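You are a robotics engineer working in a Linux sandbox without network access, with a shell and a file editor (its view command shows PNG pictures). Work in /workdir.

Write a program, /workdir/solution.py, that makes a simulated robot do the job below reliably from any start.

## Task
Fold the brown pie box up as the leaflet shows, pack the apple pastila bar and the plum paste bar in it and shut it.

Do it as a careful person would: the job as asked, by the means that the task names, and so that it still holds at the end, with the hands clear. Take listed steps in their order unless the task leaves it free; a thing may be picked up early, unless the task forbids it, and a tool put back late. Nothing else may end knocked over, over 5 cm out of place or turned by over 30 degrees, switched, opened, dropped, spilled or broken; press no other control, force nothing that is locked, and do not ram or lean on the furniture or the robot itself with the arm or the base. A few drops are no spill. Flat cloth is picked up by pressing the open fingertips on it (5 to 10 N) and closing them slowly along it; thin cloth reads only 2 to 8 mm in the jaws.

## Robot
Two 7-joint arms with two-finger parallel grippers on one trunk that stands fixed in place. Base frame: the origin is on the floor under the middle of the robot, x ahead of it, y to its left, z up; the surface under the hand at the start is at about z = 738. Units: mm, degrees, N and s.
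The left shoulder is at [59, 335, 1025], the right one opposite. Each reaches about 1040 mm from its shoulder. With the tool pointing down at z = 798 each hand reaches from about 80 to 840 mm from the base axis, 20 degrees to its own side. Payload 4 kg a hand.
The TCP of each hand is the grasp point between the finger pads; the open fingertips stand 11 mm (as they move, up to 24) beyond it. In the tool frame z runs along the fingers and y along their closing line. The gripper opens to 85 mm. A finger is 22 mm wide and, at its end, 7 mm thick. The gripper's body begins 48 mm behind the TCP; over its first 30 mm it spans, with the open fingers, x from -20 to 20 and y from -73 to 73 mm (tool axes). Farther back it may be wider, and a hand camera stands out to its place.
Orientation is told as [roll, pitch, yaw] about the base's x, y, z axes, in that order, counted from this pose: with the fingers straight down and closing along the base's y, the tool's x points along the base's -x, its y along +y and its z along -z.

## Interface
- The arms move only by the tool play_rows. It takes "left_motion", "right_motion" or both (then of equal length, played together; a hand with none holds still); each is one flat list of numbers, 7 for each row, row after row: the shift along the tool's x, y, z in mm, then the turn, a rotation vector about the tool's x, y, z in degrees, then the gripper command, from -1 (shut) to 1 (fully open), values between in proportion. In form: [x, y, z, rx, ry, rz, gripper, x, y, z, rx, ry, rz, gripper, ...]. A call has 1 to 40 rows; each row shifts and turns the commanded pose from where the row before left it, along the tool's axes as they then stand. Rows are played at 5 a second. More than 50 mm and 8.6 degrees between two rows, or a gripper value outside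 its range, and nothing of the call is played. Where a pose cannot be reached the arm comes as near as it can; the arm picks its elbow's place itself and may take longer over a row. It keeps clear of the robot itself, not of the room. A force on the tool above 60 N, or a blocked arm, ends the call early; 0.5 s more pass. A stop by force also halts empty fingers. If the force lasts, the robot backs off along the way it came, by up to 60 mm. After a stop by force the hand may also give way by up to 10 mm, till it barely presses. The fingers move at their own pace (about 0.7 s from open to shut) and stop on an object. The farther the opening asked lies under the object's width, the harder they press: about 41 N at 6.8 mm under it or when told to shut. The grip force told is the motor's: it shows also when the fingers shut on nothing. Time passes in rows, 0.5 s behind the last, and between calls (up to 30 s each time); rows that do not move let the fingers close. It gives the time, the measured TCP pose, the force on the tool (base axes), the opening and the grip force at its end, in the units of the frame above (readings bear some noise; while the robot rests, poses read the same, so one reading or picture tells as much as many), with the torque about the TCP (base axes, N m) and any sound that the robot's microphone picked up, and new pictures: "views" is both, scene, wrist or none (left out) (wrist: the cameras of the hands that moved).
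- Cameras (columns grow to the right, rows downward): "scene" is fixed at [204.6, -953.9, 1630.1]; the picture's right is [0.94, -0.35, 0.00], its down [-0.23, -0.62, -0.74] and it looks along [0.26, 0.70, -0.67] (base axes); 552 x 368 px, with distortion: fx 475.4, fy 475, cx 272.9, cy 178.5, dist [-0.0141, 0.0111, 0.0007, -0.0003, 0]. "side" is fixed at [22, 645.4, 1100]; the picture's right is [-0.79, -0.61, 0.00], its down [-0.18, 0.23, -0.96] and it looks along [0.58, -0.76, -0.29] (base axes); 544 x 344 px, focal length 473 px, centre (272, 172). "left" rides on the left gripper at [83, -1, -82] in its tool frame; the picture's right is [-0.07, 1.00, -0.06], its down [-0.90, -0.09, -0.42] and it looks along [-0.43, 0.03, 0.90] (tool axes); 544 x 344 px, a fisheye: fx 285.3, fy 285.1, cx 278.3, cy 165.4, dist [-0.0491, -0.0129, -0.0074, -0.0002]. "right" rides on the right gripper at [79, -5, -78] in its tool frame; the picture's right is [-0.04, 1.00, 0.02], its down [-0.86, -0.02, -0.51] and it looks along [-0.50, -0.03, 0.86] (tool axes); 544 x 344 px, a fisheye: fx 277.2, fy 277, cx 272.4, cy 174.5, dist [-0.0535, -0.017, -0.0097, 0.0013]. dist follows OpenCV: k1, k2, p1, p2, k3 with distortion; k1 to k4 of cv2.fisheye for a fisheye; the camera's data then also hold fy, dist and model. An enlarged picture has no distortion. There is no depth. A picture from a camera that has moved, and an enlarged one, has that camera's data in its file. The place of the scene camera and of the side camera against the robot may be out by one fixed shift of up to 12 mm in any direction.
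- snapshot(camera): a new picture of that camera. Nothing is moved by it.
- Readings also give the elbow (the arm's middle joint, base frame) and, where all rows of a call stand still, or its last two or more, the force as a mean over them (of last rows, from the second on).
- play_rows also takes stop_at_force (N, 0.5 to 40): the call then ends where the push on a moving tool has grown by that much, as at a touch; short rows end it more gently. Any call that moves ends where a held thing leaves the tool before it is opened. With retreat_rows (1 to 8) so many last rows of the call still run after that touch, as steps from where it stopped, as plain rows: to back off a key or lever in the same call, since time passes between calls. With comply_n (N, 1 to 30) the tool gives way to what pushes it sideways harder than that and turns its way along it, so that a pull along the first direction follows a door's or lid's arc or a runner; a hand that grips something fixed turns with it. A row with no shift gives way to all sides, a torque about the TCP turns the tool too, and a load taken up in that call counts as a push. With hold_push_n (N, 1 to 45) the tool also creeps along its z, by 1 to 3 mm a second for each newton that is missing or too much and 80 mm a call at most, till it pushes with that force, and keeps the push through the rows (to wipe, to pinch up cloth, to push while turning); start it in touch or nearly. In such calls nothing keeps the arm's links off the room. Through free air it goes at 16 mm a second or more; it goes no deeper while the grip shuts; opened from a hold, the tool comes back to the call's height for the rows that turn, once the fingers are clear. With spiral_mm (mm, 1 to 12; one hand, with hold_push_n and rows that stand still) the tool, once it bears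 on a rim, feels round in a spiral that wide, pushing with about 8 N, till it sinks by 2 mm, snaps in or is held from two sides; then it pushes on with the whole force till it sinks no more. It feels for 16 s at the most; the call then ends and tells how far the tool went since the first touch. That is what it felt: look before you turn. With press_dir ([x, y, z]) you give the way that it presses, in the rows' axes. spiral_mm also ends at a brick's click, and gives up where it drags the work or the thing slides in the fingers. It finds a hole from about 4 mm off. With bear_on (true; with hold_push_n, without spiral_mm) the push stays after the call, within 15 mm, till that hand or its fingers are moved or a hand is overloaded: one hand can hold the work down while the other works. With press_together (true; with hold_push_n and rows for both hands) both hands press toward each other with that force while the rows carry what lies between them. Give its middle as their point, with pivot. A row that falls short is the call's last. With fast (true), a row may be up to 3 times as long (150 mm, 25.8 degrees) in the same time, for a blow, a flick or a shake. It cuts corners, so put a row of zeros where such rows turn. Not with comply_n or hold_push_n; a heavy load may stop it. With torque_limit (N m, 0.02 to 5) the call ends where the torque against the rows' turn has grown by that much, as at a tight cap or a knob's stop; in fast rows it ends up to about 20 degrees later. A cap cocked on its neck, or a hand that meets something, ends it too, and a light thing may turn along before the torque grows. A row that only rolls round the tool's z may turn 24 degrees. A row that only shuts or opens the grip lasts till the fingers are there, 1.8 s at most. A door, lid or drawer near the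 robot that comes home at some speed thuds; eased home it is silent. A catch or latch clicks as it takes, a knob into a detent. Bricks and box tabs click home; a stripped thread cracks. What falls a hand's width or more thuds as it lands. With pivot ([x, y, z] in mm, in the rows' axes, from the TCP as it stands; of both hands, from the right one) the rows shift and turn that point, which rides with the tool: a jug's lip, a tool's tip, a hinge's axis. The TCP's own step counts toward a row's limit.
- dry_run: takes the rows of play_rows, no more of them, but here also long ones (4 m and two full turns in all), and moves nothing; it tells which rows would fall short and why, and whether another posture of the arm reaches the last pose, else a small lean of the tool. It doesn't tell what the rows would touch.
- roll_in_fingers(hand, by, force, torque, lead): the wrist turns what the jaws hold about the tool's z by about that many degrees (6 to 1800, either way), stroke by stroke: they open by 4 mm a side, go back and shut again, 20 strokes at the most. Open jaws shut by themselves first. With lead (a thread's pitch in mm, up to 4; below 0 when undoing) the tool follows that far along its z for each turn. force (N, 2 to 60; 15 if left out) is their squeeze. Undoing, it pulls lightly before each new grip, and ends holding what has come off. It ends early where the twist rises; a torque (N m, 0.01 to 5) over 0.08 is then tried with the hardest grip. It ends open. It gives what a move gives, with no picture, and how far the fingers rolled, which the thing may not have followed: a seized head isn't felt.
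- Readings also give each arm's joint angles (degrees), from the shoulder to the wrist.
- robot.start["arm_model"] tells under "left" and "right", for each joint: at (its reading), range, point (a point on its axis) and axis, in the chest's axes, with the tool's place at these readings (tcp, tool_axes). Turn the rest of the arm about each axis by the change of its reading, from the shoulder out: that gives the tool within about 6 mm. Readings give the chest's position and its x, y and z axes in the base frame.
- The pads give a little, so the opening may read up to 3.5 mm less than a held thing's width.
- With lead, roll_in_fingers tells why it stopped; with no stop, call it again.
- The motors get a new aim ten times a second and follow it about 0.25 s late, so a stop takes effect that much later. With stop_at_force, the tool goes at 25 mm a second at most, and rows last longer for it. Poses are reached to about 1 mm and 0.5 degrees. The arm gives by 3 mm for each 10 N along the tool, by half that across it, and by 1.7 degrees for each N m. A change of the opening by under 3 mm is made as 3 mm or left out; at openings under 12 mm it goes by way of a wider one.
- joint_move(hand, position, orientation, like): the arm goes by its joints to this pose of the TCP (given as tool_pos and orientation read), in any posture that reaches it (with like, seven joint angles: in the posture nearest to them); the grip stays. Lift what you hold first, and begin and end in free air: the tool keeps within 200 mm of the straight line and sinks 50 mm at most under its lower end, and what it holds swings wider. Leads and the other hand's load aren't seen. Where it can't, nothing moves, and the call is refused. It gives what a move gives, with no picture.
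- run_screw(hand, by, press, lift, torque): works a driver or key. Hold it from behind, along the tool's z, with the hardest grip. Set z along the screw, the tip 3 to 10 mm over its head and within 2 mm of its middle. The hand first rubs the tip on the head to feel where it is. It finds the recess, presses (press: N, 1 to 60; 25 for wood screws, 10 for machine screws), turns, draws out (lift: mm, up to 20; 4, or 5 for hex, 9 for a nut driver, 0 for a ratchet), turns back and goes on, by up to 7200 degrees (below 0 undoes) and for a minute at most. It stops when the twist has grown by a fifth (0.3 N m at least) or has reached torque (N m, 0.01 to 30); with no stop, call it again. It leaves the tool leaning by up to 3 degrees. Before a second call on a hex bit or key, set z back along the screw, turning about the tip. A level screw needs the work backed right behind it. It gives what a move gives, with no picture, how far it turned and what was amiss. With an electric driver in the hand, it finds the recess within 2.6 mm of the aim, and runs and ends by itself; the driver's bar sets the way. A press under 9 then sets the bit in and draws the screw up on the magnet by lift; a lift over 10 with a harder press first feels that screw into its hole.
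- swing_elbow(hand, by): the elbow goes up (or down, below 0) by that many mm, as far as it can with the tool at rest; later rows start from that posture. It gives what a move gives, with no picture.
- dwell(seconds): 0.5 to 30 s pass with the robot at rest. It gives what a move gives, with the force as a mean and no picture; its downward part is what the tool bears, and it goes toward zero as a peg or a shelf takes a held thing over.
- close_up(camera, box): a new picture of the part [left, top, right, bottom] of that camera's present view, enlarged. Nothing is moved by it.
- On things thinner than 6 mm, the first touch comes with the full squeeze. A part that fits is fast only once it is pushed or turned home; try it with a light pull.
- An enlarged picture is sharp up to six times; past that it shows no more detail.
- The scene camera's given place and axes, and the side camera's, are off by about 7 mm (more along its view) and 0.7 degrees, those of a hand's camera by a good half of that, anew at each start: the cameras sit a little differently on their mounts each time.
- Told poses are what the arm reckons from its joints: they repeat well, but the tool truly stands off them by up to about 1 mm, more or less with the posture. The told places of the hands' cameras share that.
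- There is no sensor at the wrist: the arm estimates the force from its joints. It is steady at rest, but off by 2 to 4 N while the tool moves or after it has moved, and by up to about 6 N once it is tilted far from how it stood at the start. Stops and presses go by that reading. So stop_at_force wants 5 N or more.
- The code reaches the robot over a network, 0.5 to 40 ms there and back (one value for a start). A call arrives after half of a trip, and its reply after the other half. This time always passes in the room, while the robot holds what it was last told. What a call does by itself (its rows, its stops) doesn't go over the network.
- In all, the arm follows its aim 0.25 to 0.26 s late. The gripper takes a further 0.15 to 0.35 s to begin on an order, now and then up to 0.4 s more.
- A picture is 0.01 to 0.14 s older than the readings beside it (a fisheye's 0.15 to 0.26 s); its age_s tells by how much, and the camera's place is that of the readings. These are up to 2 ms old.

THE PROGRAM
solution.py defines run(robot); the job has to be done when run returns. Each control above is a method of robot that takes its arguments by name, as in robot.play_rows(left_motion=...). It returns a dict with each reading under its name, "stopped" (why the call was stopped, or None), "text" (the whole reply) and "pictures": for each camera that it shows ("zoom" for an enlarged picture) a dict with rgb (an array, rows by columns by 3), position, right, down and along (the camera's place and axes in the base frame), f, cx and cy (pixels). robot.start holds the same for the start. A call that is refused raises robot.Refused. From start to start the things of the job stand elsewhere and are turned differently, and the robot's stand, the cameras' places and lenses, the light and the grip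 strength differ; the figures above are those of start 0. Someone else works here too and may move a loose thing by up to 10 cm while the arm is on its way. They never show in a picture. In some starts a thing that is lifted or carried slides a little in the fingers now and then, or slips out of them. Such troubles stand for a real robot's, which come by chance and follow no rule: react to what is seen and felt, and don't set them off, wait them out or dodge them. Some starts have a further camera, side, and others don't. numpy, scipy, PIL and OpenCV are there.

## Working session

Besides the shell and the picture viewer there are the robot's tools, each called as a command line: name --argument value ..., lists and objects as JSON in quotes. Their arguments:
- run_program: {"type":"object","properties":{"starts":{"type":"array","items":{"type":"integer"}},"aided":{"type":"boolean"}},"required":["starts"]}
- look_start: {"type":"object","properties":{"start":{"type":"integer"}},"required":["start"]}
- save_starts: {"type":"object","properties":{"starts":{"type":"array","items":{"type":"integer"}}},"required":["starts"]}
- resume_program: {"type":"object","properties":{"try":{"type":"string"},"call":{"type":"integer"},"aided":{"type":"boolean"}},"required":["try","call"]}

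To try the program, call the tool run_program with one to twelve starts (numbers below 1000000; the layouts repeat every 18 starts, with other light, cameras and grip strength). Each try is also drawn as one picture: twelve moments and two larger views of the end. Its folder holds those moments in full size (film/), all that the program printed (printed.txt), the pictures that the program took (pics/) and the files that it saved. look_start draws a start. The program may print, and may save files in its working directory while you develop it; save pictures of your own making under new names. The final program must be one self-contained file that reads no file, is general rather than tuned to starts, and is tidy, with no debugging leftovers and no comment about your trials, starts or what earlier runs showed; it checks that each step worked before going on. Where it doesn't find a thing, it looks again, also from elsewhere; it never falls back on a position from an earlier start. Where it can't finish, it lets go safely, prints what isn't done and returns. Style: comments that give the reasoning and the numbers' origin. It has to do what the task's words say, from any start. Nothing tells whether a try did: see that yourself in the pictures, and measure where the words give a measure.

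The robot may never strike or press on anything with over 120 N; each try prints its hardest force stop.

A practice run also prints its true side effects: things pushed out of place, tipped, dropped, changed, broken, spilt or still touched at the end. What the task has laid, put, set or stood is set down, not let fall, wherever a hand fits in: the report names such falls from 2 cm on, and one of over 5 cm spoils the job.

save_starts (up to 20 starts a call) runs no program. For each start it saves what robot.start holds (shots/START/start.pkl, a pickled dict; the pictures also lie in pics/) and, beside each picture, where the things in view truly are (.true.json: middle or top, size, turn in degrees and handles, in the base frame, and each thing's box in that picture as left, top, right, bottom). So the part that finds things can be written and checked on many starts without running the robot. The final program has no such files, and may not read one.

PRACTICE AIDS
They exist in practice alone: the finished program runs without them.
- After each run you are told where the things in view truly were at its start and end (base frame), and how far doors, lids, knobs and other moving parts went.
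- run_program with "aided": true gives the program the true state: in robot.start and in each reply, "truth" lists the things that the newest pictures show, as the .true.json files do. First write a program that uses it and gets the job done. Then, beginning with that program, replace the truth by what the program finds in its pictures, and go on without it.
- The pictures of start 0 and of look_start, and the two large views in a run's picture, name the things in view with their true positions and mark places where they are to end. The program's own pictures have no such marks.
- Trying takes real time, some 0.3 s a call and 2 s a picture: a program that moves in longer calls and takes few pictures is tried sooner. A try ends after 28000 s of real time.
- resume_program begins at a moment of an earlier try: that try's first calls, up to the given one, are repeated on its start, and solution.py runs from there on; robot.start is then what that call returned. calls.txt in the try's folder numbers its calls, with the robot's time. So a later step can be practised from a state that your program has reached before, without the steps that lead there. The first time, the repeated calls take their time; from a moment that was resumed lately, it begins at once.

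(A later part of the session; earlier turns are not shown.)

```bash
cd /workdir && cat src/b_vision.py
```

```text
# ---------------------------------------------------------------------------- pictures

class View:
    """A picture of a hand's camera. `mount` corrects the camera's told place and axes."""

    def __init__(self, picture, hand, mount):
        self.hand, self.mount = hand, mount
        self.lens = {key: picture[key] for key in ("f", "fy", "cx", "cy", "dist")}
        self.told = vec(*picture["position"]), vec(picture["right"], picture["down"],
                                                    picture["along"]).T
        self.lab = cv2.cvtColor(picture["rgb"].astype(np.float32) / 255, cv2.COLOR_RGB2Lab)

    def pose(self):
        position, axes = self.told
        return position + axes @ self.mount[:3], axes @ turn(self.mount[3:], 1)

    def project(self, points):
        """Pixels of points of the base frame, by OpenCV's fisheye model."""
        position, axes = self.pose()
        x, y, z = np.moveaxis((points - position) @ axes, -1, 0)
        radius = np.hypot(x, y) + 1e-9
        angle = np.arctan2(radius, z)
        scale = angle * np.polyval([*self.lens["dist"][::-1], 1], angle ** 2) / radius
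        scale = np.where(angle < 1.0, scale, 1e3)  # the picture is black from about 1 rad on
        return np.stack([self.lens["cx"] + self.lens["f"] * x * scale,
                         self.lens["cy"] + self.lens["fy"] * y * scale], -1)

    def colours(self, points):
        """Lab colours at a two-dimensional array of points; NaN outside the picture."""
        pixels = self.project(points).astype(np.float32)
        return cv2.remap(self.lab, pixels[..., 0], pixels[..., 1], cv2.INTER_LINEAR,
                         borderValue=(np.nan,) * 3)


class Plan:
    """A level grid in the base frame, onto which pictures are laid as if seen from above."""

    def __init__(self, middle, half, z, cell):
        self.corner, self.cell, self.z = vec(*middle[:2]) - half, cell, z
        rows, columns = np.mgrid[:int(2 * half[0] / cell), :int(2 * half[1] / cell)]
        self.points = np.dstack([self.corner[0] + rows * cell, self.corner[1] + columns * cell,
                                 np.full(rows.shape, z)])
        self.shape = rows.shape

    def cells(self, points):
        return (np.asarray(points)[..., :2] - self.corner) / self.cell


# Light and shadow change the lightness more than the hue, so it counts for less.
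LAB_WEIGHT = np.float32([0.5, 1, 1])


def chroma(lab):
    """Lab's a and b as they would be in good light: shade scales them as it does L + 16."""
    return lab[..., 1:] * 96 / (lab[..., :1] + 16)


class Lines:
    """Points along straight lines of a model: cut edges, and creases, which show dark.

    A line is (is_crease, x0, y0, x1, y1, z), with a second z if it slopes; each is cut into
    `counts` pieces.
    """

    def __init__(self, lines, counts=None, spacing=7):
        lines = np.array(lines, float)
        starts = lines[:, [1, 2, 5]]
        runs = lines[:, [3, 4, -1]] - starts
        lengths = np.linalg.norm(runs, axis=1)
        self.counts = np.ceil(lengths / spacing).astype(int) if counts is None else counts
        line = np.repeat(np.arange(len(lines)), self.counts)
        part = np.concatenate([(np.arange(count) + 0.5) / count for count in self.counts])
        self.points = starts[line] + runs[line] * part[:, None]
        self.along = (runs / lengths[:, None])[line]
        self.across = np.cross((0, 0, 1), self.along)
        self.crease = lines[line, 0] > 0


def search(view, plan, models, yaws, keep):
    """The likeliest (model index, frame) pairs, by how well the edges' directions agree."""
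    image = cv2.GaussianBlur(view.colours(plan.points) * LAB_WEIGHT, (0, 0), 0.6)
    slope = np.nan_to_num(np.gradient(image, axis=0) + 1j * np.gradient(image, axis=1))
    # Squaring makes a slope's sign irrelevant; the divisor lets faint edges count like bold ones.
    field = (slope ** 2).sum(2) / ((abs(slope) ** 2).sum(2) + 0.7 ** 2)
    field = ndimage.gaussian_filter(field, 1)
    spectrum = np.fft.fft2(field)
    found = []
    for index, model in enumerate(models):
        lines = Lines(model, spacing=plan.cell)
        for yaw in yaws:
            cells = np.round(lines.points @ about_z(yaw).T / plan.cell).astype(int)
            across = lines.across @ about_z(yaw).T
            pattern = np.zeros(plan.shape, complex)
            pattern[cells[:, 0], cells[:, 1]] = (across[:, 0] + 1j * across[:, 1]) ** 2
            scores = np.fft.ifft2(spectrum * np.fft.fft2(pattern).conj()).real / len(cells)
            best = np.unravel_index(scores.argmax(), plan.shape)
            found.append((scores[best], index, (*plan.points[best][:2], yaw)))
    return [entry[1:] for entry in sorted(found, reverse=True)[:keep]]


def measure(view, frame, lines, span):
    """Looks up to `span` mm to either side of each model point for its edge or crease.

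    Gives the offsets across the lines, and how distinct each find is (NaN where out of view).
    """
    offsets = np.arange(-span - 6, span + 6.1, 0.5)
    spots = lines.points[:, None] + lines.across[:, None] * offsets[:, None]
    profile = np.mean([view.colours(frame.to_base(spots + lines.along[:, None] * shift))
                       for shift in np.linspace(-3, 3, 5)], 0) * LAB_WEIGHT
    edge = np.linalg.norm(ndimage.gaussian_filter1d(profile, 2, axis=1, order=1), axis=2) * 5
    dark = ndimage.gaussian_filter1d(profile[..., 0], 4.5, axis=1, order=2, truncate=5) * 90
    response = np.where(lines.crease[:, None], dark, edge)[:, 11:-11]
    seen = np.isfinite(profile).all((1, 2))
    response[~seen] = 0
    best = response[:, 1:-1].argmax(1) + 1
    before, peak, after = (response[np.arange(len(best)), best + k] for k in (-1, 0, 1))
    between = (after - before) / np.maximum(2 * (2 * peak - before - after), 1e-6)
    distinct = np.where((peak >= before) & (peak >= after), np.maximum(peak, 0), 0)
    return offsets[best + 11] + 0.5 * np.clip(between, -1, 1), np.where(seen, distinct, np.nan)


def fit(views, model, frame, sizes=(), spans=(7, 4, 2.5), calibrate=False):
    """Fits a model's place and sizes, and if asked the cameras' mounts, to pictures.

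    Gives the frame, the sizes and the share of the visible model points that were found.
    """
    hands = sorted({view.hand for view in views}) if calibrate else []
    mounts = [next(view.mount for view in views if view.hand == hand) for hand in hands]
    values = np.r_[frame.origin[:2], frame.yaw, sizes, np.ravel(mounts)]
    counts, split = Lines(model(*sizes)).counts, 3 + len(sizes)

    def unpack(values):
        for mount, new in zip(mounts, values[split:].reshape(-1, 6)):
            mount[:] = new
        return (Frame(*values[:2], frame.origin[2], values[2]),
                Lines(model(*values[3:split]), counts))

    for span in spans:
        place, lines = unpack(values)
        finds, hits = [], []
        for view in views:
            offset, distinct = measure(view, place, lines, span)
            hits.append(((abs(offset) < 1.2) & (distinct > 1))[np.isfinite(distinct)])
            use = distinct > 0.7
            spots = (lines.points + lines.across * offset[:, None])[use]
            pixels, across, along = (view.project(place.to_base(spots + shift))
                                     for shift in (0, lines.across[use], lines.along[use]))
            # The row of this inverse turns a step in pixels into millimetres across the line.
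            gauge = np.linalg.inv(np.stack([across - pixels, along - pixels], -1))[:, 0]
            finds.append((view, use, pixels, gauge, np.minimum(distinct[use] / 3, 1) ** 0.5))

        def misses(values):
            place, lines = unpack(values)
            points = place.to_base(lines.points)
            errors = [((view.project(points[use]) - pixels) * gauge).sum(1) * weight
                      for view, use, pixels, gauge, weight in finds]
            # A hand camera is told to sit within about 4 mm and 0.4 degrees of its data.
            prior = values[split:] / np.tile([4, 4, 4, 0.4, 0.4, 0.4], len(mounts))
            return np.concatenate(errors + [prior / 2] * 40)

        values = least_squares(misses, values, loss="cauchy", f_scale=max(0.7, span / 5),
                               x_scale="jac", max_nfev=15).x
    hits = np.concatenate(hits)
    return unpack(values)[0], values[3:split], hits.sum() / max(len(hits), counts.sum() / 2)


# ---------------------------------------------------------------------------- the box

class Blank:
    """The cut card, 3 mm thick. All its panels follow from the floor's size and the walls' height.

    The offsets are those of the cutting pattern, measured on pictures taken from above.
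    """

    def __init__(self, width, length, height):
        self.side, self.front, self.height = width / 2, length / 2, height
        self.lid, self.flap = length - 11, height - 8
        self.wing_crease, self.wing = width / 2 - 4.5, height - 8.5
        self.ear_crease, self.ear = length / 2 - 3.5, 0.4 * width - 1.3
        self.front_end = length / 2 + 2 * height + 4
        self.back_end = -length / 2 - height - self.lid - self.flap

    def footprint(self, margin):
        """Boxes (half width, least Y, greatest Y) that cover the flat blank."""
        hinge = -self.front - self.height
        boxes = [(self.side - 4, self.back_end, self.front_end + 3),
                 (self.side + self.height, hinge - 4, self.ear_crease + self.ear),
                 (self.wing_crease + self.wing, hinge - self.lid + 15, hinge)]
        return [(half + margin, low - margin, high + margin) for half, low, high in boxes]

    def lines(self, *parts):
        """The edges and creases of those parts that still lie flat, on the card's upper face."""
        x, y, h, ear = self.side, self.front, self.height, self.ear_crease
        wing, rim, hinge = self.wing_crease, self.wing_crease + self.wing, -y - h
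        end = hinge - self.lid
        half = {
            "front": [(0, 0, self.front_end, 18, self.front_end),
                      (0, 30, self.front_end + 3, 52, self.front_end + 3),  # a tab
                      (0, x - 4, y + 2 * h, x - 4, y + h + 12)],
            "sides": [(0, x + 6, ear + self.ear, x + h - 14, ear + self.ear),
                      (0, x + h - 2, y + 28, x + h - 2, y + 2),
                      (0, x + h, y - 8, x + h, 8 - y),
                      (0, x + h - 2, -y - 2, x + h - 2, -y - 28),
                      (1, x, y - 8, x, 8 - y),
                      (1, x + 6, ear, x + h - 5, ear), (1, x + h - 5, -ear, x + 6, -ear),
                      (1, x - 8, -y, 0, -y)],
            "lid": [(1, x - 10, hinge, 0, hinge), (1, x - 14, end, 0, end),
                    (1, wing, hinge - 14, wing, end + 14),
                    (0, rim, hinge - 62, rim, end + 28),
                    (0, x - 24, self.back_end, 0, self.back_end)],
        }
        return mirrored([(*line, 3) for part in parts for line in half[part]])

    def rim(self):
        """The upper edges of the folded tray: side walls, back ears and the doubled front wall."""
        x, y, ear = self.side, self.front, self.ear_crease
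        half = [(x, y - 12, x, 8 - y), (x - 5, -ear, x - 33, -ear - 1),
                (0, y + 0.5, x - 8, y + 0.5), (0, y - 8.5, x - 8, y - 8.5)]
        return mirrored([(0, *line, self.height + 1.5) for line in half])


def mirrored(lines):
    return lines + [(crease, -x1, y1, -x0, y0, z) for crease, x0, y0, x1, y1, z in lines]


def blank_lines(*sizes):
    return Blank(*sizes).lines("front", "sides", "lid")


def find_blank(view, table):
    """The frame, sizes and share of points found of the flat blank that fits a picture best."""
    plan = Plan(view.pose()[0], (480, 640), table + 3, 4)
    sizes = [(width, length, 53) for width in (141, 155, 169) for length in (136, 148, 160, 172)]
    # The blank lies with its front wall toward the robot's left, give or take.
    guesses = search(view, plan, [blank_lines(*size) for size in sizes], range(-75, 76, 3), 4)
    return max((fit([view], blank_lines, Frame(x, y, table, yaw), sizes[index], (12, 8, 5, 3))
                for index, (x, y, yaw) in guesses), key=lambda result: result[2])


def find_cut_edge(view, points):
    """Which row of a grid of points runs along a cut edge: its flutes show as dashes."""
    lightness = view.colours(points)[..., 0]
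    ripple = (ndimage.gaussian_filter1d(lightness, 1, axis=1)
              - ndimage.gaussian_filter1d(lightness, 4, axis=1))
    return np.nan_to_num(np.median(abs(ripple), axis=1)).argmax()


def find_apple(view, points):
    """The middle of the lid's printed apple, 40 mm across, on a grid of points; or None."""
    red = cv2.GaussianBlur(np.nan_to_num(chroma(view.colours(points))[..., 0]), (0, 0), 3)
    card, reddest = np.percentile(red, (50, 98))
    if reddest - card < 15:
        return None
    return points[red > (card + reddest) / 2].mean(0)


# ---------------------------------------------------------------------------- the bars

# Weights for Lab's a and b under which a wrapper, yellow or purple, reads 60 or more.
BARS = {"apple pastila bar": (0.0, 1.1), "plum paste bar": (1.8, -1.2)}
BAR_LENGTH, BAR_WIDTH, BAR_HEIGHT, BAR_ROUNDING = 108, 44, 21, 4.2
LABEL_LENGTH, LABEL_WIDTH = 78, 33.8


class Bar(Frame):
    """The middle of a bar's upper face, with X along the bar; `up` is that face's normal."""

    def __init__(self, origin, yaw, up=(0, 0, 1), width=BAR_WIDTH):
        super().__init__(*origin, yaw)
        self.up, self.width, self.height = vec(*up), width, BAR_WIDTH + BAR_HEIGHT - width


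def label_lines(top, roll=0, pitch=0):
    x, y = LABEL_LENGTH / 2, LABEL_WIDTH / 2
    edges = vec([(6 - x, y, 0), (x - 6, y, 0)], [(x, y - 5, 0), (x, 5 - y, 0)])
    edges = np.r_[edges, -edges] @ turn((roll, pitch, 0), 1).T + (0, 0, top)
    return [(0, x0, y0, x1, y1, z0, z1) for (x0, y0, z0), (x1, y1, z1) in edges]


def find_label(view, hue, table):
    """The Bar with a wrapper of this hue whose label a picture shows, or None."""
    plan = Plan(view.pose()[0], (280, 360), table + 27, 2)
    image = view.colours(plan.points)
    wrapper = np.nan_to_num(np.clip(chroma(image) @ np.float32(hue), 0, 60))
    dimness = np.maximum(np.nanpercentile(image[..., 0], 99.5) - image[..., 0], 0)
    off_white = np.nan_to_num(np.linalg.norm(chroma(image), axis=2) + dimness / 4, nan=60)
    cells = np.moveaxis(np.mgrid[-32:33, -32:33], 0, -1) * plan.cell
    guesses = []
    for yaw in range(0, 180, 5):
        spots = abs(cells @ about_z(yaw)[:2, :2])
        label = (spots < (LABEL_LENGTH / 2, LABEL_WIDTH / 2)).all(2)
        rim = (spots < (BAR_LENGTH / 2, BAR_WIDTH / 2)).all(2) & ~label
        # A bar shows as a white label with a rim of the wrapper's colour all round it.
        scores = (cv2.filter2D(wrapper, -1, rim / rim.sum() - label / label.sum())
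                  - cv2.filter2D(off_white, -1, label / label.sum()) / 2)
        best = np.unravel_index(scores.argmax(), plan.shape)
        guesses.append((scores[best], *plan.points[best][:2], yaw))
    score, x, y, yaw = max(guesses)
    if score < 5:
        return None
    # The label's size in the picture tells how high it lies, and its shape how it is tilted.
    guess = Frame(x, y, table, yaw)
    fits = [fit([view], label_lines, guess, sizes, (3, 2.5, 2, 2))
            for sizes in ((27,), (27, 0, 0), (27, -25, 0), (27, 25, 0))]
    frame, (top, *tilt), share = max(fits[1:], key=lambda result: result[2])
    # A level label is preferred where it fits, since its height comes out truer.
    if fits[0][2] >= (min(share, 0.88) if np.hypot(*tilt) < 12 else share):
        (frame, (top,), share), tilt = fits[0], (0, 0)
    if share < 0.8 or not 12 < top < 58:
        return None
    return Bar(frame.to_base((0, 0, top)), frame.yaw, frame.axes @ turn((*tilt, 0), 1)[:, 2])


def find_wrapper(view, hue, table):
    """The Bar of this hue by its outline alone, as when it lies on another face; or None."""
    plan = Plan(view.pose()[0], (280, 360), table + 27, 1)
    colour = np.nan_to_num(chroma(view.colours(plan.points)) @ np.float32(hue))
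    wrapper = cv2.blur(colour, (3, 3)) > 54
    blobs = ndimage.label(ndimage.binary_dilation(wrapper, iterations=8))[0] * wrapper
    ways = vec(cos(np.arange(0, 360, 15)), sin(np.arange(0, 360, 15)))
    block = np.mgrid[-0.5:0.5:5j, -0.5:0.5:2j, -0.5:0.5:2j].reshape(3, -1).T
    rounding = BAR_ROUNDING * (view.pose()[1][:, :2] @ ways).T

    def reach(points):
        """How far points reach in the picture, in each of 24 directions."""
        return (view.project(points.reshape(-1, 3)) @ ways).max(0)

    def misses(values, width, outline):
        bar = Bar(values[:3], values[3], width=width)
        core = block * (vec(BAR_LENGTH, bar.width, bar.height) - 2 * BAR_ROUNDING)
        return reach(bar.to_base(core - (0, 0, bar.height / 2))[:, None] + rounding) - outline

    fits = []
    for blob in np.flatnonzero(abs(np.bincount(blobs.ravel()) - 5000) < 3800):  # areas in mm2
        points = plan.points[blobs == blob]
        along = np.linalg.eigh(np.cov(points[:, :2].T))[1][:, 1]
        guess = *points.mean(0), np.degrees(np.arctan2(along[1], along[0]))
        for width in BAR_WIDTH, BAR_HEIGHT:
            result = least_squares(misses, guess, args=(width, reach(points)))
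            bar = Bar(result.x[:3], result.x[3], width=width)
            if -12 < bar.origin[2] - bar.height - table < 30:
                fits.append((np.sqrt(np.mean(result.fun ** 2)), bar))
    pixels, bar = min(fits, key=lambda entry: entry[0], default=(0, None))
    return bar if pixels < 1.2 else None


# ---------------------------------------------------------------------------- the table

def inside(points, boxes):
    """Which points lie in one of the boxes (half width, least Y, greatest Y) about the Y axis."""
    x, y = points[..., 0], points[..., 1]
    return np.any([(abs(x) <= half) & (y >= low) & (y <= high) for half, low, high in boxes], 0)


class Table:
    """How far each spot of the table is from its edge and from everything but the blank."""

    def __init__(self, views, frame, blank):
        self.plan = Plan(frame.origin, (450, 600), frame.origin[2], 2)
        spots = frame.from_base(self.plan.points)
        own = inside(spots, blank.footprint(4))
        around = inside(spots, blank.footprint(30)) & ~own
        # Fingers and shadows move from view to view, so a spot has to look plain in one only.
        plain = own.copy()
        for view in views:
            image = view.colours(self.plan.points)
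            usual = np.nanmedian(image[around], 0)
            # The median wipes out the planks' seams and keeps the outlines of things.
            image = cv2.medianBlur(np.nan_to_num(image), 5)
            smooth = cv2.GaussianBlur(image * LAB_WEIGHT, (0, 0), 1)
            slope = np.sqrt(sum(np.gradient(smooth, axis=k) ** 2 for k in (0, 1)).sum(2))
            plain |= (ndimage.binary_erosion(slope < 0.9, iterations=2)
                      & (image[..., 0] > 0.55 * usual[0])
                      & (np.linalg.norm(image[..., 1:] - usual[1:], axis=2) < 14))
        plain |= ndimage.binary_closing(plain, iterations=3) & inside(spots, blank.footprint(10))
        specks, _ = ndimage.label(~plain)
        plain |= np.bincount(specks.ravel())[specks] < 150  # knots and screws, under 6 cm2
        # Narrow gaps in an outline must not join the table to what lies beyond it.
        regions, _ = ndimage.label(ndimage.distance_transform_edt(plain) > 27)
        core = regions == regions[tuple(self.plan.cells(frame.origin).astype(int))]
        free = ndimage.distance_transform_edt(~core) <= 30
        self.edge = self._front_edge(free, frame.origin)
        things = ~free & (self.margin(self.plan.points) > 25)
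        self.distance = self.plan.cell * (ndimage.distance_transform_edt(~things)
                                          - ndimage.distance_transform_edt(things))

    def _front_edge(self, free, middle):
        """The straight line on the robot's side along which the free surface mostly ends."""
        ends = self.plan.points[1:][free[1:] & ~free[:-1]]
        lines = []
        for yaw in np.arange(-35, 35.1, 0.5):
            frame = Frame(*middle, yaw)
            offsets = frame.from_base(ends)[:, 0]
            counts = np.convolve(np.histogram(offsets, np.arange(-440, -20))[0], np.ones(7), "same")
            lines.append((counts.max(), frame.moved(counts.argmax() - 440)))
        return max(lines, key=lambda line: line[0])[1]

    def margin(self, points):
        """How far points lie inside the table's front edge."""
        return self.edge.from_base(points)[..., 0]

    def clearance(self, points):
        """How far points lie from the other things on the table."""
        return ndimage.map_coordinates(self.distance, np.moveaxis(self.plan.cells(points), -1, 0),
                                       order=1, mode="nearest")

    def best_place(self, frame, spots, wrists, ideal):
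        """The frame near `ideal` that leaves room on the table and keeps the wrists in reach.

        A spot is (X, Y, the room it wants around it, the room it wants to the table's edge);
        a wrist is (hand, X, Y, Z).
        """
        shifts = np.mgrid[-200:201:5, -300:301:5, :1].reshape(3, -1).T
        origins = (frame.origin + shifts)[:, None]
        spots = np.array(spots, float)
        places = []
        for yaw in range(-40, 21, 2):
            points = origins + (spots[:, :3] * (1, 1, 0)) @ about_z(yaw).T
            lack = [spots[:, 2] - self.clearance(points), spots[:, 3] - self.margin(points)]
            for hand, *wrist in wrists:
                # The elbow's range lets the wrist stand 245 to 733 mm from the shoulder.
                span = np.linalg.norm(origins + about_z(yaw) @ wrist - SHOULDER[hand], axis=2)
                lack += [(span - 695) / 2, (span - 720) * 4, (275 - span) / 2, (255 - span) * 4]
            cost = (sum(np.maximum(part.max(1), 0) ** 2 for part in lack)
                    + ((origins[:, 0, :2] - ideal[:2]) ** 2).sum(1) / 20 ** 2
                    + ((yaw - ideal[2]) / 4) ** 2)
            places.append((cost.min(), Frame(*origins[cost.argmin(), 0], yaw)))
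        return min(places, key=lambda place: place[0])[1]

    def way(self, start, goal, spots):
        """Frames from start to goal, turning early, evenly or late: whichever has most room."""
        shift, yaw = goal.origin - start.origin, goal.yaw - start.yaw
        parts = steps(0, 1, 2 + int(np.linalg.norm(shift) / 5 + abs(yaw) / 1.5))
        early, evenly, late = (0, 0.6), (0, 1), (0.4, 1)
        ways = [[Frame(*(start.origin + shift * np.interp(k, shifting, (0, 1))),
                       start.yaw + yaw * np.interp(k, turning, (0, 1))) for k in parts]
                for shifting, turning in ((evenly, evenly), (early, late), (late, early))]
        points = np.array(spots, float)[:, :3] * (1, 1, 0)
        return min(ways, key=lambda way: sum(
            max(0, 15 - self.clearance(frame.to_base(points)).min()) ** 2 for frame in way))


def rim_spots(boxes, room, margin):
    """Spots every 25 mm or so along the rims of boxes, for Table.best_place."""
    rims = [(0, *ends, 0) for half, low, high in boxes
            for ends in ((0, high, half, high), (half, high, half, low), (half, low, 0, low))]
    points = np.r_[Lines(mirrored(rims), spacing=25).points[:, :2],
                   [line[1:3] for line in mirrored(rims)]]
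    hidden = inside(points, [(half - 1, low + 1, high - 1) for half, low, high in boxes])
    return [(*point, room, margin) for point in points[~hidden]]
```

```bash
cd /workdir && cat dev/t_log.py dev/t_exp.py dev/probe.py dev/build.py dev/resume.py dev/ed.py; cat tmp/e1.py; ls runs | tail -30
```

```text
# ---- development wrapper: logs the truth, hides it from the job
import pickle,sys,zlib,base64,time,traceback
FROM=None; UNTIL=None; STATE=None
_SH={'right side':'ns','left side':'fs','right front ear':'nfe','left front ear':'ffe','right back ear':'nbe','left back ear':'fbe','front wall':'fw','wall top':'wt','inner wall':'iw','back wall':'bw','lid':'lid','right lid wing':'nw','left lid wing':'fwg','lid flap':'flap'}
_f=lambda v:'['+' '.join(f'{x:.0f}' for x in v)+']'
def LOG(*a):
    with open('log.txt','a') as f: print(*a,file=f)
class Spy:
    def __init__(s,r):
        s.r=r; s.Refused=r.Refused; s.T={}; s.n=0; s.shown={}; s.pos={}; s.job=None; s.start=s.note(r.start); s.peak=0
    def note(s,r):
        r=dict(r)
        for t in r.pop('truth',None) or []: s.T[t['name']]=t
        return r
    def angles(s): return {v:s.T['brown pie box '+k]['now'] for k,v in _SH.items() if 'brown pie box '+k in s.T}
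    def __getattr__(s,name):
        def call(**kw):
            r=s.note(getattr(s.r,name)(**kw)); s.n+=1; j=s.job; fr=sys._getframe(1)
            while fr.f_code.co_name in('play','follow','stroke','move','jaws','look','view_from','both','tip_tray'): fr=fr.f_back
            o=f"{s.n} {fr.f_code.co_name}+{fr.f_lineno-fr.f_code.co_firstlineno}"; old=j.reply; j.reply=r
            for h in HANDS:
                if h+'_motion' in kw: o+=f" | {h[0]} p{_f(j.tip_at(h))} e{_f(j.measured(h)[0]-j.commanded(h)[0])} F{_f(j.force(h))} g{j.width(h):.1f}/{j.grip(h):.0f}"
            j.reply=old; o+=' |'
            for k,a in s.angles().items():
                if abs(a-s.shown.get(k,0))>1.5: o+=f' {k}={a:.0f}'; s.shown[k]=a
            for k,t in s.T.items():
                if k.startswith('brown pie box '): continue
                p=np.r_[j.frame.from_base(t['centre']),(t.get('yaw',0)-j.frame.yaw+90)%180-90,t.get('tilt',0)]; key=p if k[0]=='b' else np.r_[t['centre'],t.get('yaw',0)]
                if k in s.pos and abs(key-s.pos[k]).max()>1.6: o+=f' {k[:5]}{_f(p)}'; s.pos[k]=key
                s.pos.setdefault(k,key)
            extra=[l[:110] for l in r['text'].split('\n') if l and not l.startswith(('clock','left_','right_','chest','right joints','left joints','stops so far')) and 'as much as was asked' not in l]
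            LOG(o,*extra); return r
        return call
_fit=fit
def fit(*a,**k):
    r=_fit(*a,**k); LOG('   fit',np.round(r[0].origin,1),round(r[0].yaw,1),np.round(r[1],1),round(r[2],2)); return r
_look=Job.view_from; VIEWS=[]
def view_from(self,*a,**k):
    v=_look(self,*a,**k); p=dict(self.reply['pictures'][v.hand]); p['rgb']=cv2.imencode('.png',p['rgb'])[1]
    VIEWS.append(dict(p=p,hand=v.hand,n=self.robot.n,step=self.robot.step,mount=v.mount,frame=(*self.frame.origin,self.frame.yaw),T=dict(self.robot.T),blank=self.blank and (2*self.blank.side,2*self.blank.front,self.blank.height))); return v
Job.view_from=view_from
def _pack(x):
    if isinstance(x,(Frame,Blank,Table,Plan)): return ('@',type(x).__name__,{k:_pack(v.astype(np.int16) if k=='distance' else v) for k,v in vars(x).items() if k!='points'})
    return x
def _unpack(x):
    if isinstance(x,tuple) and len(x)==3 and isinstance(x[0],str) and x[0]=='@':
        o=object.__new__(globals()[x[1]]); vars(o).update({k:_unpack(v.astype(float) if k=='distance' else v) for k,v in x[2].items()}); return o
    return x
def run(robot):
    spy=Spy(robot); job=spy.job=Job(spy); states={}; names=[s.__name__ for s,_ in STEPS]; shown={}; out=[]
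    if STATE:
        spy.n,st=pickle.loads(zlib.decompress(base64.b64decode(STATE))); vars(job).update({k:_unpack(v) for k,v in st.items()})
    try:
        for name in names[names.index(FROM or names[0]):names.index(UNTIL or names[-1])+1]:
            states[name]=(spy.n,pickle.loads(pickle.dumps({k:_pack(v) for k,v in vars(job).items() if k not in('robot','reply')}))); spy.step=name
            LOG('==',name); getattr(job,name)()
            if name=='survey': out.append(f'WLH{_f([2*job.blank.side,2*job.blank.front,job.blank.height])}')
            if name in('place_blank','place_tray'): out.append('@'+_f([*job.frame.origin[:2],job.frame.yaw]))
            ch={k:a for k,a in spy.angles().items() if abs(a-shown.get(k,0))>3}; shown.update(ch)
            if ch: out.append(' '.join(f'{k}{a:.0f}' for k,a in ch.items()))
        out.append('DONE')
    except (Unfinished,robot.Refused) as e: out.append(f'FAILED {name} call {spy.n}: {e}')
    except Exception: out.append(traceback.format_exc()[-700:])
    print('; '.join(out)); pickle.dump(states,open('states.pkl','wb')); pickle.dump(VIEWS,open('views.pkl','wb'))
_gap=Job.lid_gap
def lid_gap(self):
    g=_gap(self); LOG('   gap',g); print('gap',round(g,1),end='; '); return g
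Job.lid_gap=lid_gap
DROPS={}
_lay=Job.lay_bar
def lay_bar(self,bar,lean,opening,y):
    d=DROPS.get(self.robot.step)
    if not d: return _lay(self,bar,lean,opening,y)
    dy,z=d.pop(0); z=z or self.blank.height+14; s,ax,_=self.commanded('left')
    w=self.astride(self.frame.moved(y=self.blank.front+dy,z=z+bar.height),(lean,0),-14,opening)
    self.move('left',(vec(*s[:2],w[0][2]),ax,opening),w,step=20); self.jaws('left',bar.width+4); LOG('DROP',dy,z); return False
Job.lay_bar=lay_bar
def run(robot):
    spy=Spy(robot); job=spy.job=Job(spy); spy.step='exp'
    for c in ('scene','left','right'): spy.note(robot.snapshot(camera=c))
    b=spy.T['brown pie box']; job.frame=Frame(*b['centre'][:2],b['centre'][2]-1.6,(b['yaw'])%360-180); job.blank=Blank(*WLH)
    try: EXP(job)
    except (Unfinished,robot.Refused) as e: print('FAILED',e)
    pickle.dump(VIEWS,open('views.pkl','wb'))
import numpy as np
_SH={'right side':'ns','left side':'fs','right front ear':'nfe','left front ear':'ffe','right back ear':'nbe','left back ear':'fbe','front wall':'fw','wall top':'wt','inner wall':'iw','back wall':'bw','lid':'lid','right lid wing':'nw','left lid wing':'fwg','lid flap':'flap'}
def run(robot):
    T={}; r=robot.start
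    for t in r.get('truth') or []: T[t['name']]=t
    for c in ('scene','left','right'):
        for t in robot.snapshot(camera=c).get('truth') or []: T[t['name']]=t
    b=T['brown pie box']; c=np.array(b['centre'])-(0,0,1.5); a=np.radians(b['yaw']-180); R=np.array([[np.cos(a),-np.sin(a),0],[np.sin(a),np.cos(a),0],[0,0,1]])
    print({k:v for k,v in b.items() if k in('centre','yaw','tilt')})
    print(' '.join(f"{v}={T['brown pie box '+k]['now']:.0f}{np.round((np.array(T['brown pie box '+k]['centre'])-c)@R).astype(int).tolist()}" for k,v in _SH.items() if 'brown pie box '+k in T))
    for h in 'left','right': print(h,np.round((np.array(r[h+'_tool_pos'])-c)@R,1),np.round(np.array(r[h+'_force'])@R),r[h+'_gripper_width'],r[h+'_grip_force'])
import sys,glob
s=''.join(open(f).read() for f in sorted(glob.glob('/workdir/src/*.py')))
for t in sys.argv[1:]: s+='\n'+(open(t).read() if t.endswith('.py') else t+'\n')
open('/workdir/solution.py','w').write(s)
"""python3 dev/resume.py RUNDIR STEP [UNTIL]: builds a solution that goes on from that step"""
import sys,pickle,zlib,base64,subprocess,glob
d=glob.glob('/workdir/runs/'+sys.argv[1]+'*')[0]; st=pickle.load(open(d+'/states.pkl','rb'))[sys.argv[2]]
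open('/workdir/tmp/state.py','w').write(f"FROM={sys.argv[2]!r}; UNTIL={(sys.argv[3:] or [None])[0]!r}; STATE={base64.b64encode(zlib.compress(pickle.dumps(st)))!r}\n")
subprocess.run(['python3','/workdir/dev/build.py','/workdir/dev/t_log.py','/workdir/tmp/state.py']); print(d,'call',st[0])
import glob
def rep(old,new):
    hits=[f for f in glob.glob('/workdir/src/*.py') if old in open(f).read()]
    assert len(hits)==1,(hits,old); s=open(hits[0]).read(); assert s.count(old)==1,(s.count(old),old)
    open(hits[0],'w').write(s.replace(old,new))
def between(a,b,new):
    """replaces from the start of a up to (not including) b"""
    f,=[f for f in glob.glob('/workdir/src/*.py') if a in open(f).read()]; s=open(f).read(); assert s.count(a)==1,a
    i=s.index(a); j=s.index(b,i) if b else len(s); open(f,'w').write(s[:i]+new+s[j:])
WLH=142,165,50
def EXP(self):
    hand='right'; side=-1; length=self.blank.height; axes=tool(90)
    crease = vec(side * self.blank.side, self.blank.front - 105, 0); outward=vec(side,0,0)
    back = (0, -7 * np.sign(outward @ axes[:, 1]))
    def at(out, z): return tip(crease + outward * out + (0, 0, z), axes, 0, back)
    def reached():
        point = self.tip_at(hand, back) - crease; a=self.robot.angles()['ns']
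        LOG('     ',round(point @ outward,2), round(point[2],2),self.force(hand).round(1),a,'d',round(49*sin(a)-point[2]-0.6,2)); return point @ outward, point[2]
    ims=[]
    def pic(): ims.append(self.robot.close_up(camera='right',box=[245,222,305,272])['pictures']['zoom']['rgb'])
    self.move(hand, at(length + 9, 100), at(length + 9, 9))
    self.stroke(hand, at(length + 9, -1), step=3, rest=1)
    table = reached()[1]; pic()
    for o in 1,-1,-2,-3,-4,-6: self.stroke(hand, at(length+o, table), step=3, rest=3); radius = reached()[0]
    pic()
    for a in (3,6,9,12,14,16,18,20,22,24,27,30,33,36):
        self.stroke(hand,at(length - 6 + radius * (cos(a) - 1), table + radius * sin(a)),rest=3); reached()
        if a>8 and self.robot.angles()['ns']<a-8: break
        if a>8: pic()
    cv2.imwrite('z.png',np.hstack([cv2.resize(i,(420,350)) for i in ims[:3]+ims[-1:]])[...,::-1])
071_start49
071_start50
071_start51
071_start53
072_start108
072_start109
072_start110
072_start111
072_start112
072_start113
072_start114
072_start115
072_start117
072_start124
073_start109
073_start111
073_start117
074_start111
075_start111
076_start111
077_start111
078_start111
079_start111
080_start109
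081_start109
082_start109
083_start109
084_start109
085_start109
086_start109
```

```bash
cd /workdir && ls runs/072_start117 runs/072_start117/pics && head -5 runs/072_start117/calls.txt && sed -n 125,190p runs/072_start117/calls.txt | cut -c1-160; grep -n "== " runs/073_start117/log.txt; sed -n '/== crease_lid/,/== raise_back/p' runs/073_start117/log.txt | cut -c1-200
```

```text
runs/072_start117:
calls.txt
film
film.png
pics
printed.txt
solution.py

runs/072_start117/pics:
000_left.json
000_left.png
000_right.json
000_right.png
000_scene.json
000_scene.png
000_side.json
000_side.png
005_right.json
005_right.png
006_right.json
006_right.png
008_right.json
008_right.png
010_right.json
010_right.png
013_left.json
013_left.png
014_left.json
014_left.png
016_left.json
016_left.png
024_right.json
024_right.png
034_right.json
034_right.png
042_right.json
042_right.png
049_right.json
049_right.png
063_right.json
063_right.png
076_right.json
076_right.png
098_right.json
098_right.png
102_right.json
102_right.png
126_left.json
126_left.png
163_right.json
163_right.png
203_right.json
203_right.png
210_right.json
210_right.png
218_right.json
218_right.png
221_left.json
221_left.png
222_left.json
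222_left.png
223_left.json
223_left.png
224_left.json
224_left.png
236_left.json
236_left.png
242_left.json
242_left.png
247_left.json
247_left.png
248_left.json
248_left.png
249_left.json
249_left.png
250_left.json
250_left.png
266_left.json
266_left.png
271_left.json
271_left.png
272_left.json
272_left.png
288_left.json
288_left.png
289_left.json
289_left.png
1 7.8 s joint_move
2 16.5 s joint_move
3 18.2 s play_rows
4 22.8 s play_rows
5 28.1 s play_rows
125 395.3 s play_rows
126 400.6 s play_rows
127 404.1 s play_rows
128 407.3 s play_rows
129 410.2 s play_rows
130 411.9 s play_rows
131 414.2 s play_rows
132 417.2 s play_rows
133 420.3 s play_rows
134 423.2 s play_rows
135 426.1 s play_rows
136 434.5 s play_rows
137 436.4 s play_rows
138 438.3 s play_rows
139 440.8 s play_rows
140 442.3 s play_rows
141 444.6 s play_rows
142 452.9 s play_rows
143 454.9 s play_rows
144 456.8 s play_rows
145 459.1 s play_rows
146 460.1 s play_rows
147 462.6 s play_rows
148 467.2 s play_rows
149 471.5 s play_rows
150 473.2 s play_rows
151 474.9 s play_rows
152 478.2 s play_rows
153 479.8 s play_rows
154 486.1 s play_rows
155 487.5 s play_rows
156 489.6 s play_rows
157 490.9 s play_rows
158 492.8 s play_rows
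159 494.3 s play_rows
160 500.6 s play_rows
161 503.1 s play_rows
162 504.4 s play_rows
163 507.8 s play_rows
164 511.1 s play_rows
165 512.6 s play_rows
166 519.0 s play_rows
167 521.6 s play_rows
168 522.9 s play_rows
169 526.2 s play_rows
170 531.2 s play_rows
171 534.8 s play_rows
172 536.9 s play_rows
173 539.8 s play_rows
174 548.3 s play_rows
175 552.0 s play_rows
176 553.9 s play_rows
177 555.6 s play_rows
178 557.5 s play_rows
179 558.9 s play_rows
180 561.6 s play_rows
181 564.4 s play_rows
182 566.4 s play_rows
183 570.4 s play_rows
184 572.1 s play_rows
185 573.6 s play_rows
186 576.6 s play_rows
187 579.9 s play_rows
188 582.8 s play_rows
189 585.7 s play_rows
190 588.6 s play_rows
1:== survey
23:== place_blank
58:== fold_sides
83:== fold_ears
123:== raise_front
145:== roll_inner_wall
154:== lock_tabs
167:== place_tray
172:== crease_lid
197:== square_wings
221:== raise_back
231:== pack_apple_bar
277:== pack_plum_bar
322:== shut
== crease_lid
130 crease_lid+20 | r p[-110 -328 260] e[-1 -1 -0] F[2 2 1] g85.2/0 | brown[0 0 3 -0 0]
131 crease_lid+21 | l p[-36 84 28] e[0 1 0] F[3 -2 1] g9.6/27 | brown[1 11 36 -0 28]
132 pinch+1 | r p[-104 -279 173] e[-1 1 -1] F[3 -1 1] g85.2/0 |
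133 pinch+2 | r p[-104 -179 128] e[-1 0 0] F[1 -2 0] g85.2/0 |
134 pinch+3 | r p[-103 -179 128] e[0 -0 1] F[1 0 -2] g2.9/22 |
135 crease_lid+23 | l p[-36 72 30] e[0 3 1] F[0 4 2] g9.6/27 | r p[-103 -195 66] e[0 -1 -1] F[0 -2 0] g3.1/22 | fw=90 lid=9 brown[0 3 4 -0 1]
136 crease_lid+24 | r p[-104 -78 142] e[-0 -1 3] F[1 -4 4] g2.9/22 | nbe=89 bw=82 lid=7
137 crease_lid+25 | l p[-37 83 28] e[-1 0 0] F[-0 -0 2] g9.6/27 | r p[-104 -120 193] e[-0 -1 1] F[2 1 1] g2.9/22 | bw=35 lid=-1 brown[-1 9 35 -0 27]
138 crease_lid+30 | r p[-92 -100 204] e[-1 -1 2] F[3 0 2] g2.9/22 | nw=56
139 unpinch+3 | r p[-92 -101 205] e[-1 -1 2] F[3 1 2] g40.0/0 |
140 crease_lid+33 | r p[-93 -152 300] e[-1 -1 1] F[2 0 0] g40.0/0 |
141 pinch+1 | r p[104 -170 289] e[0 0 0] F[1 1 -0] g85.2/0 |
142 pinch+2 | r p[103 -119 191] e[-0 -0 -0] F[1 -0 1] g85.2/0 |
143 pinch+3 | r p[104 -119 191] e[0 -0 -0] F[2 0 2] g2.9/21 |
144 crease_lid+30 | r p[92 -100 202] e[0 -0 -0] F[1 -0 1] g2.9/22 | lid=1 fwg=56
145 unpinch+3 | r p[92 -100 203] e[0 -0 -0] F[1 -0 2] g40.0/0 |
146 crease_lid+33 | r p[92 -152 299] e[1 -1 -0] F[0 0 1] g40.0/0 | bw=33
147 pinch+1 | r p[-0 -168 283] e[0 -0 0] F[2 1 1] g85.2/0 |
148 pinch+2 | r p[0 -146 244] e[0 0 0] F[1 0 0] g85.2/0 |
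149 pinch+3 | r p[0 -146 243] e[0 0 -0] F[2 2 -1] g2.9/22 |
150 crease_lid+37 | l p[-36 70 30] e[-0 2 1] F[-0 3 4] g9.6/27 | r p[0 -249 20] e[0 0 -1] F[0 -2 2] g2.9/22 | nbe=88 lid=-0 flap=100 brown[-0 2 3 -0 0]
151 crease_lid+38 | r p[0 -260 18] e[0 1 -1] F[1 -2 1] g3.1/22 | lid=-2 flap=56
152 unpinch+3 | r p[0 -260 18] e[0 1 -1] F[0 -0 -0] g24.0/0 | brown[0 -1 3 -0 0]
153 crease_lid+41 | r p[-1 -299 75] e[-1 1 -1] F[2 0 -1] g24.0/0 |
== square_wings
154 square_wing+11 | r p[97 -197 87] e[0 1 1] F[0 -1 1] g36.0/0 |
155 square_wing+12 | r p[97 -198 24] e[0 -0 -1] F[0 0 2] g36.0/0 | bw=8
156 square_wing+13 | r p[18 -198 4] e[4 -0 3] F[6 -1 9] g36.8/3 | bw=0 lid=-0 fwg=90 brown[-13 -4 3 -9 0]
157 square_wing+15 | r p[21 -197 18] e[-53 0 -12] F[2 -0 -1] g36.4/1 | bw=8 lid=-3 brown[-13 -6 3 -9 0] stopped in row 3 (right hand): the held thing left the tool; the commanded pose is now the measu
158 square_wing+15 | r p[73 -199 29] e[-1 -1 -0] F[-1 0 1] g36.0/0 | bw=11 fwg=58 brown[-3 -2 3 -1 0]
159 square_wing+16 | r p[74 -198 87] e[-1 -0 0] F[0 -1 1] g36.0/0 | fwg=56
160 square_wing+11 | r p[-97 -197 86] e[-1 1 -0] F[1 1 2] g36.0/0 | bw=13
161 square_wing+12 | r p[-96 -199 24] e[0 -1 -0] F[1 1 1] g36.0/0 | bw=9
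162 square_wing+13 | r p[-14 -198 4] e[-0 -0 3] F[-4 -1 9] g36.8/3 | bw=-3 lid=2 nw=90 brown[12 9 4 10 1]
163 square_wing+15 | r p[-74 -198 29] e[0 -0 -0] F[1 -0 -0] g36.0/0 | bw=11 lid=-2 nw=70 brown[-1 -1 3 -0 0]
164 square_wing+16 | r p[-74 -198 87] e[0 0 1] F[0 -0 -1] g36.0/0 | bw=20 flap=54
165 look_down+2 | r p[-35 -190 171] e[1 -0 0] F[1 0 -0] g85.2/0 | nw=56
166 square_wing+11 | r p[96 -197 86] e[-0 1 -0] F[0 0 0] g36.4/0 |
167 square_wing+12 | r p[96 -198 24] e[-0 -0 -0] F[2 1 2] g36.4/0 |
168 square_wing+13 | r p[15 -197 5] e[1 1 5] F[2 -1 10] g36.8/1 | bw=0 lid=-0 fwg=167 brown[-10 -4 3 -7 0]
169 square_wing+15 | r p[74 -198 29] e[-0 -0 -0] F[-1 0 3] g36.4/0 | bw=2 fwg=88 brown[-2 -2 3 -1 0]
170 square_wing+16 | r p[74 -198 87] e[-0 -0 0] F[1 1 0] g36.4/0 |
171 square_wing+11 | r p[-97 -199 86] e[-0 -1 -0] F[0 0 1] g36.4/0 |
172 square_wing+12 | r p[-96 -198 25] e[0 -0 0] F[1 2 2] g36.4/0 |
173 square_wing+13 | r p[-12 -197 6] e[2 0 5] F[-3 0 12] g37.2/2 | bw=-0 nw=172 brown[6 4 3 5 0]
174 square_wing+15 | r p[-74 -197 30] e[1 1 0] F[2 -1 1] g36.4/0 | bw=2 nw=94 brown[-2 -1 3 -1 0]
175 square_wing+16 | r p[-74 -197 87] e[0 1 0] F[1 1 1] g36.4/0 |
176 look_down+2 | r p[-63 -190 171] e[0 -0 0] F[-0 0 0] g85.2/0 |
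== raise_back
```

```bash
cd /workdir && python3 -c "
import cv2,numpy as np
d='runs/072_start117/pics/'
im=[cv2.imread(d+n+'.png') for n in ('203_right','210_right','218_right','272_left','288_left','289_left')]
cv2.imwrite('tmp/m.png',np.vstack([np.hstack(im[:3]),np.hstack(im[3:])]))"
```

```text
(no output)
```

View /workdir/tmp/m.png

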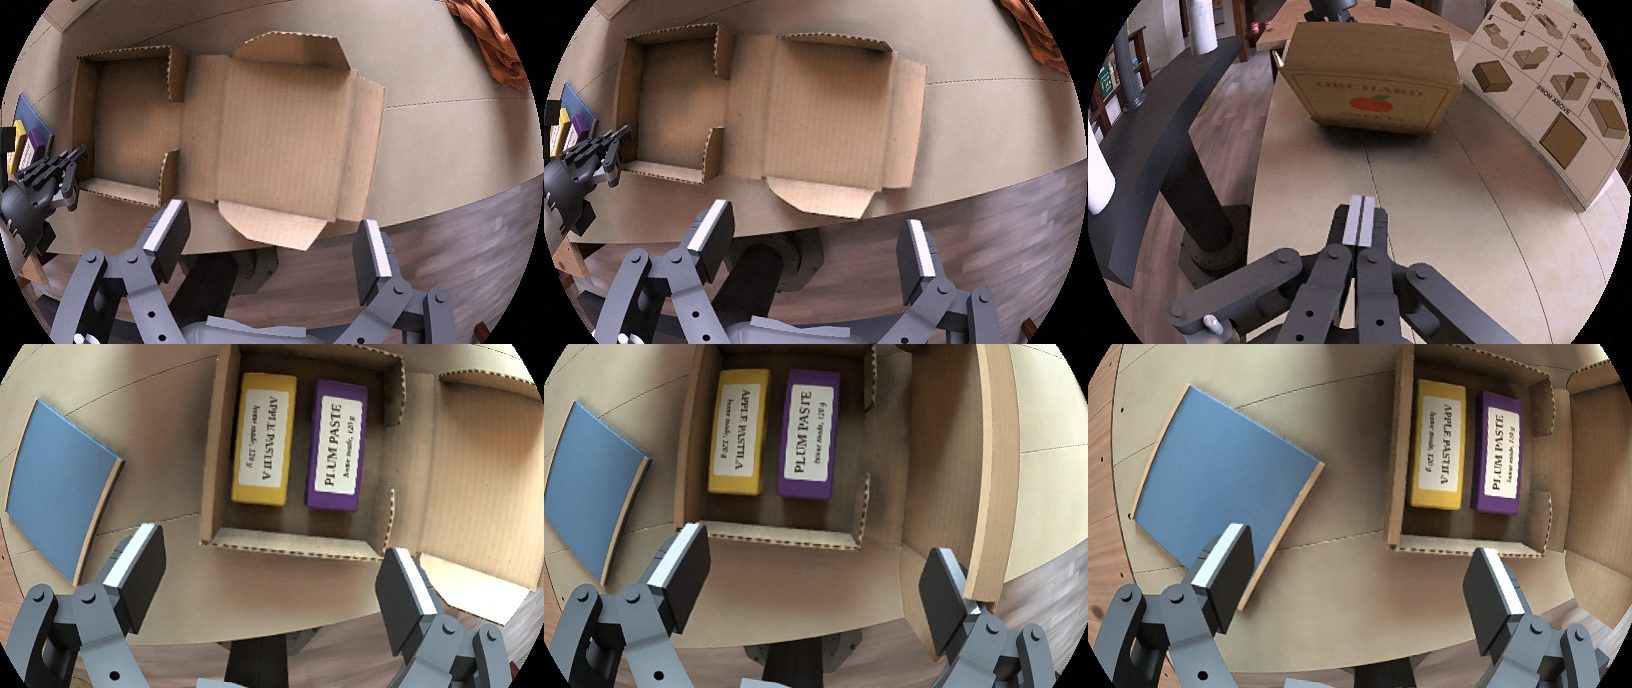

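```bash
cd /workdir && cat tmp/vv.py; for d in runs/06[89]_* runs/07[013]_*; do [ -f $d/log.txt ] || continue; g=$(grep -m1 "crease_lid+2[0-9] | l" $d/log.txt | grep -o "g[0-9.]*/[0-9]*" | head -1); echo "$d $g $(grep -o 'WLH\[[^]]*\]' $d/printed.txt) :: $(grep 'square_wing+13' $d/log.txt | sed -E 's/.*(F\[[^]]*\]).*(fwg|nw)=([0-9]+).*brown\[[^ ]* [^ ]* [^ ]* ([^ ]*) .*/\1 \3 yaw\4/' | cut -c1-60| tr '\n' ';')"; done
```

```text
import pickle,sys,numpy as np,cv2,glob
src=''.join(open(f).read() for f in sorted(glob.glob('/workdir/src/*.py')))
exec(src)
def load(run):
    out=[]
    for d in pickle.load(open(f'/workdir/runs/{run}/views.pkl','rb')):
        p=dict(d['p']); p['rgb']=cv2.imdecode(p['rgb'],1)
        v=View(p,d['hand'],d['mount']); v.rgb=p['rgb']; v.d=d; v.frame=Frame(*d['frame']); v.blank=d['blank'] and Blank(*d['blank']); v.n=d['n']; v.step=d['step']; v.run=run
        out.append(v)
    return out
def draw(v,lines,frame=None,s=2):
    im=cv2.resize(v.rgb[...,::-1].copy(),None,fx=s,fy=s,interpolation=cv2.INTER_CUBIC)
    if lines:
        L=Lines(lines); px=v.project((frame or v.frame).to_base(L.points))
        for p in px: cv2.circle(im,tuple(int(x) for x in (p+0.5)*s-0.5),1,(0,0,255),-1)
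    return im
runs/068_start36 g9.7/25 WLH[143 155 52] :: F[-0 1 9] 172 yaw-6;F[-1 0 13] 172 yaw5;
runs/068_start37 g9.6/26 WLH[141 164 50] :: F[-0 -1 8] 172 yaw-5;F[-3 2 12] 172 yaw4;
runs/068_start38 g9.6/46 WLH[154 141 57] :: F[2 -1 13] 172 yaw-2;F[-6 -1 17] 172 yaw2;F[1 -1 14] 172 yaw-1;169 square_wing+13 | r p[-1 -206 9] e[-0 -0 8] F[-6 -1 17] g;
runs/068_start39  WLH[155 150 53] :: 
runs/068_start40 g9.5/30 WLH[141 150 49] :: F[1 -2 9] 172 yaw-5;F[-3 -1 12] 172 yaw4;F[1 -0 13] 172 yaw-2;F[-5 0 15] 172 yaw1;
runs/068_start41 g9.6/43 WLH[168 143 55] :: F[2 0 12] 172 yaw-2;F[-4 1 14] 172 yaw3;
runs/068_start42 g9.7/27 WLH[154 168 55] :: F[2 -2 11] 172 yaw-4;F[-1 0 18] 172 yaw3;
runs/068_start43 g9.6/41 WLH[165 155 52] :: F[-0 -1 11] 172 yaw-3;F[-5 -0 12] 172 yaw3;
runs/068_start45 g9.6/38 WLH[163 144 48] :: F[3 0 5] 172 yaw-5;F[-1 2 8] 172 yaw6;
runs/069_start45   :: F[3 0 7] 172 yaw-5;F[0 3 7] 172 yaw7;
runs/070_start36   :: 
runs/071_start39 g9.7/42 WLH[156 150 53] :: F[2 0 12] 172 yaw-3;F[-5 1 14] 172 yaw4;
runs/071_start42 g9.7/27 WLH[154 168 55] :: F[3 -2 11] 172 yaw-4;F[-3 2 15] 172 yaw3;
runs/071_start44 g9.7/33 WLH[160 146 53] :: F[2 -1 11] 172 yaw-3;F[0 1 14] 172 yaw5;
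runs/071_start46 g9.5/22 WLH[164 154 58] :: F[2 -2 11] 172 yaw-3;F[-5 2 15] 172 yaw3;
runs/071_start47 g9.6/36 WLH[156 142 57] :: F[1 1 13] 172 yaw-2;F[-6 1 16] 172 yaw3;
runs/071_start48 g9.5/41 WLH[158 170 52] :: F[-0 -1 11] 172 yaw-2;F[-7 0 15] 172 yaw3;
runs/071_start49 g9.7/27 WLH[159 164 50] :: F[-0 1 11] 167 yaw-6;F[-4 1 14] 172 yaw5;
runs/071_start50 g9.6/31 WLH[157 146 57] :: F[2 -1 13] 172 yaw-4;F[-7 1 15] 172 yaw3;
runs/071_start51 g9.6/41 WLH[145 150 51] :: F[0 -2 12] 172 yaw-4;F[-5 1 12] 172 yaw3;
runs/071_start53 g9.5/22 WLH[162 154 57] :: F[2 -1 10] 172 yaw-4;F[-2 0 16] 172 yaw4;
runs/073_start109  WLH[142 165 50] :: 
runs/073_start111 g9.6/25 WLH[155 149 53] :: F[-1 -2 10] 172 yaw-6;F[-0 -1 11] 172 yaw5;
runs/073_start117 g9.6/27 WLH[162 143 48] :: F[6 -1 9] 90 yaw-9;F[-4 -1 9] 90 yaw10;F[2 -1 10] 167 yaw-7;F[-3 0 12] 172 yaw5;
```

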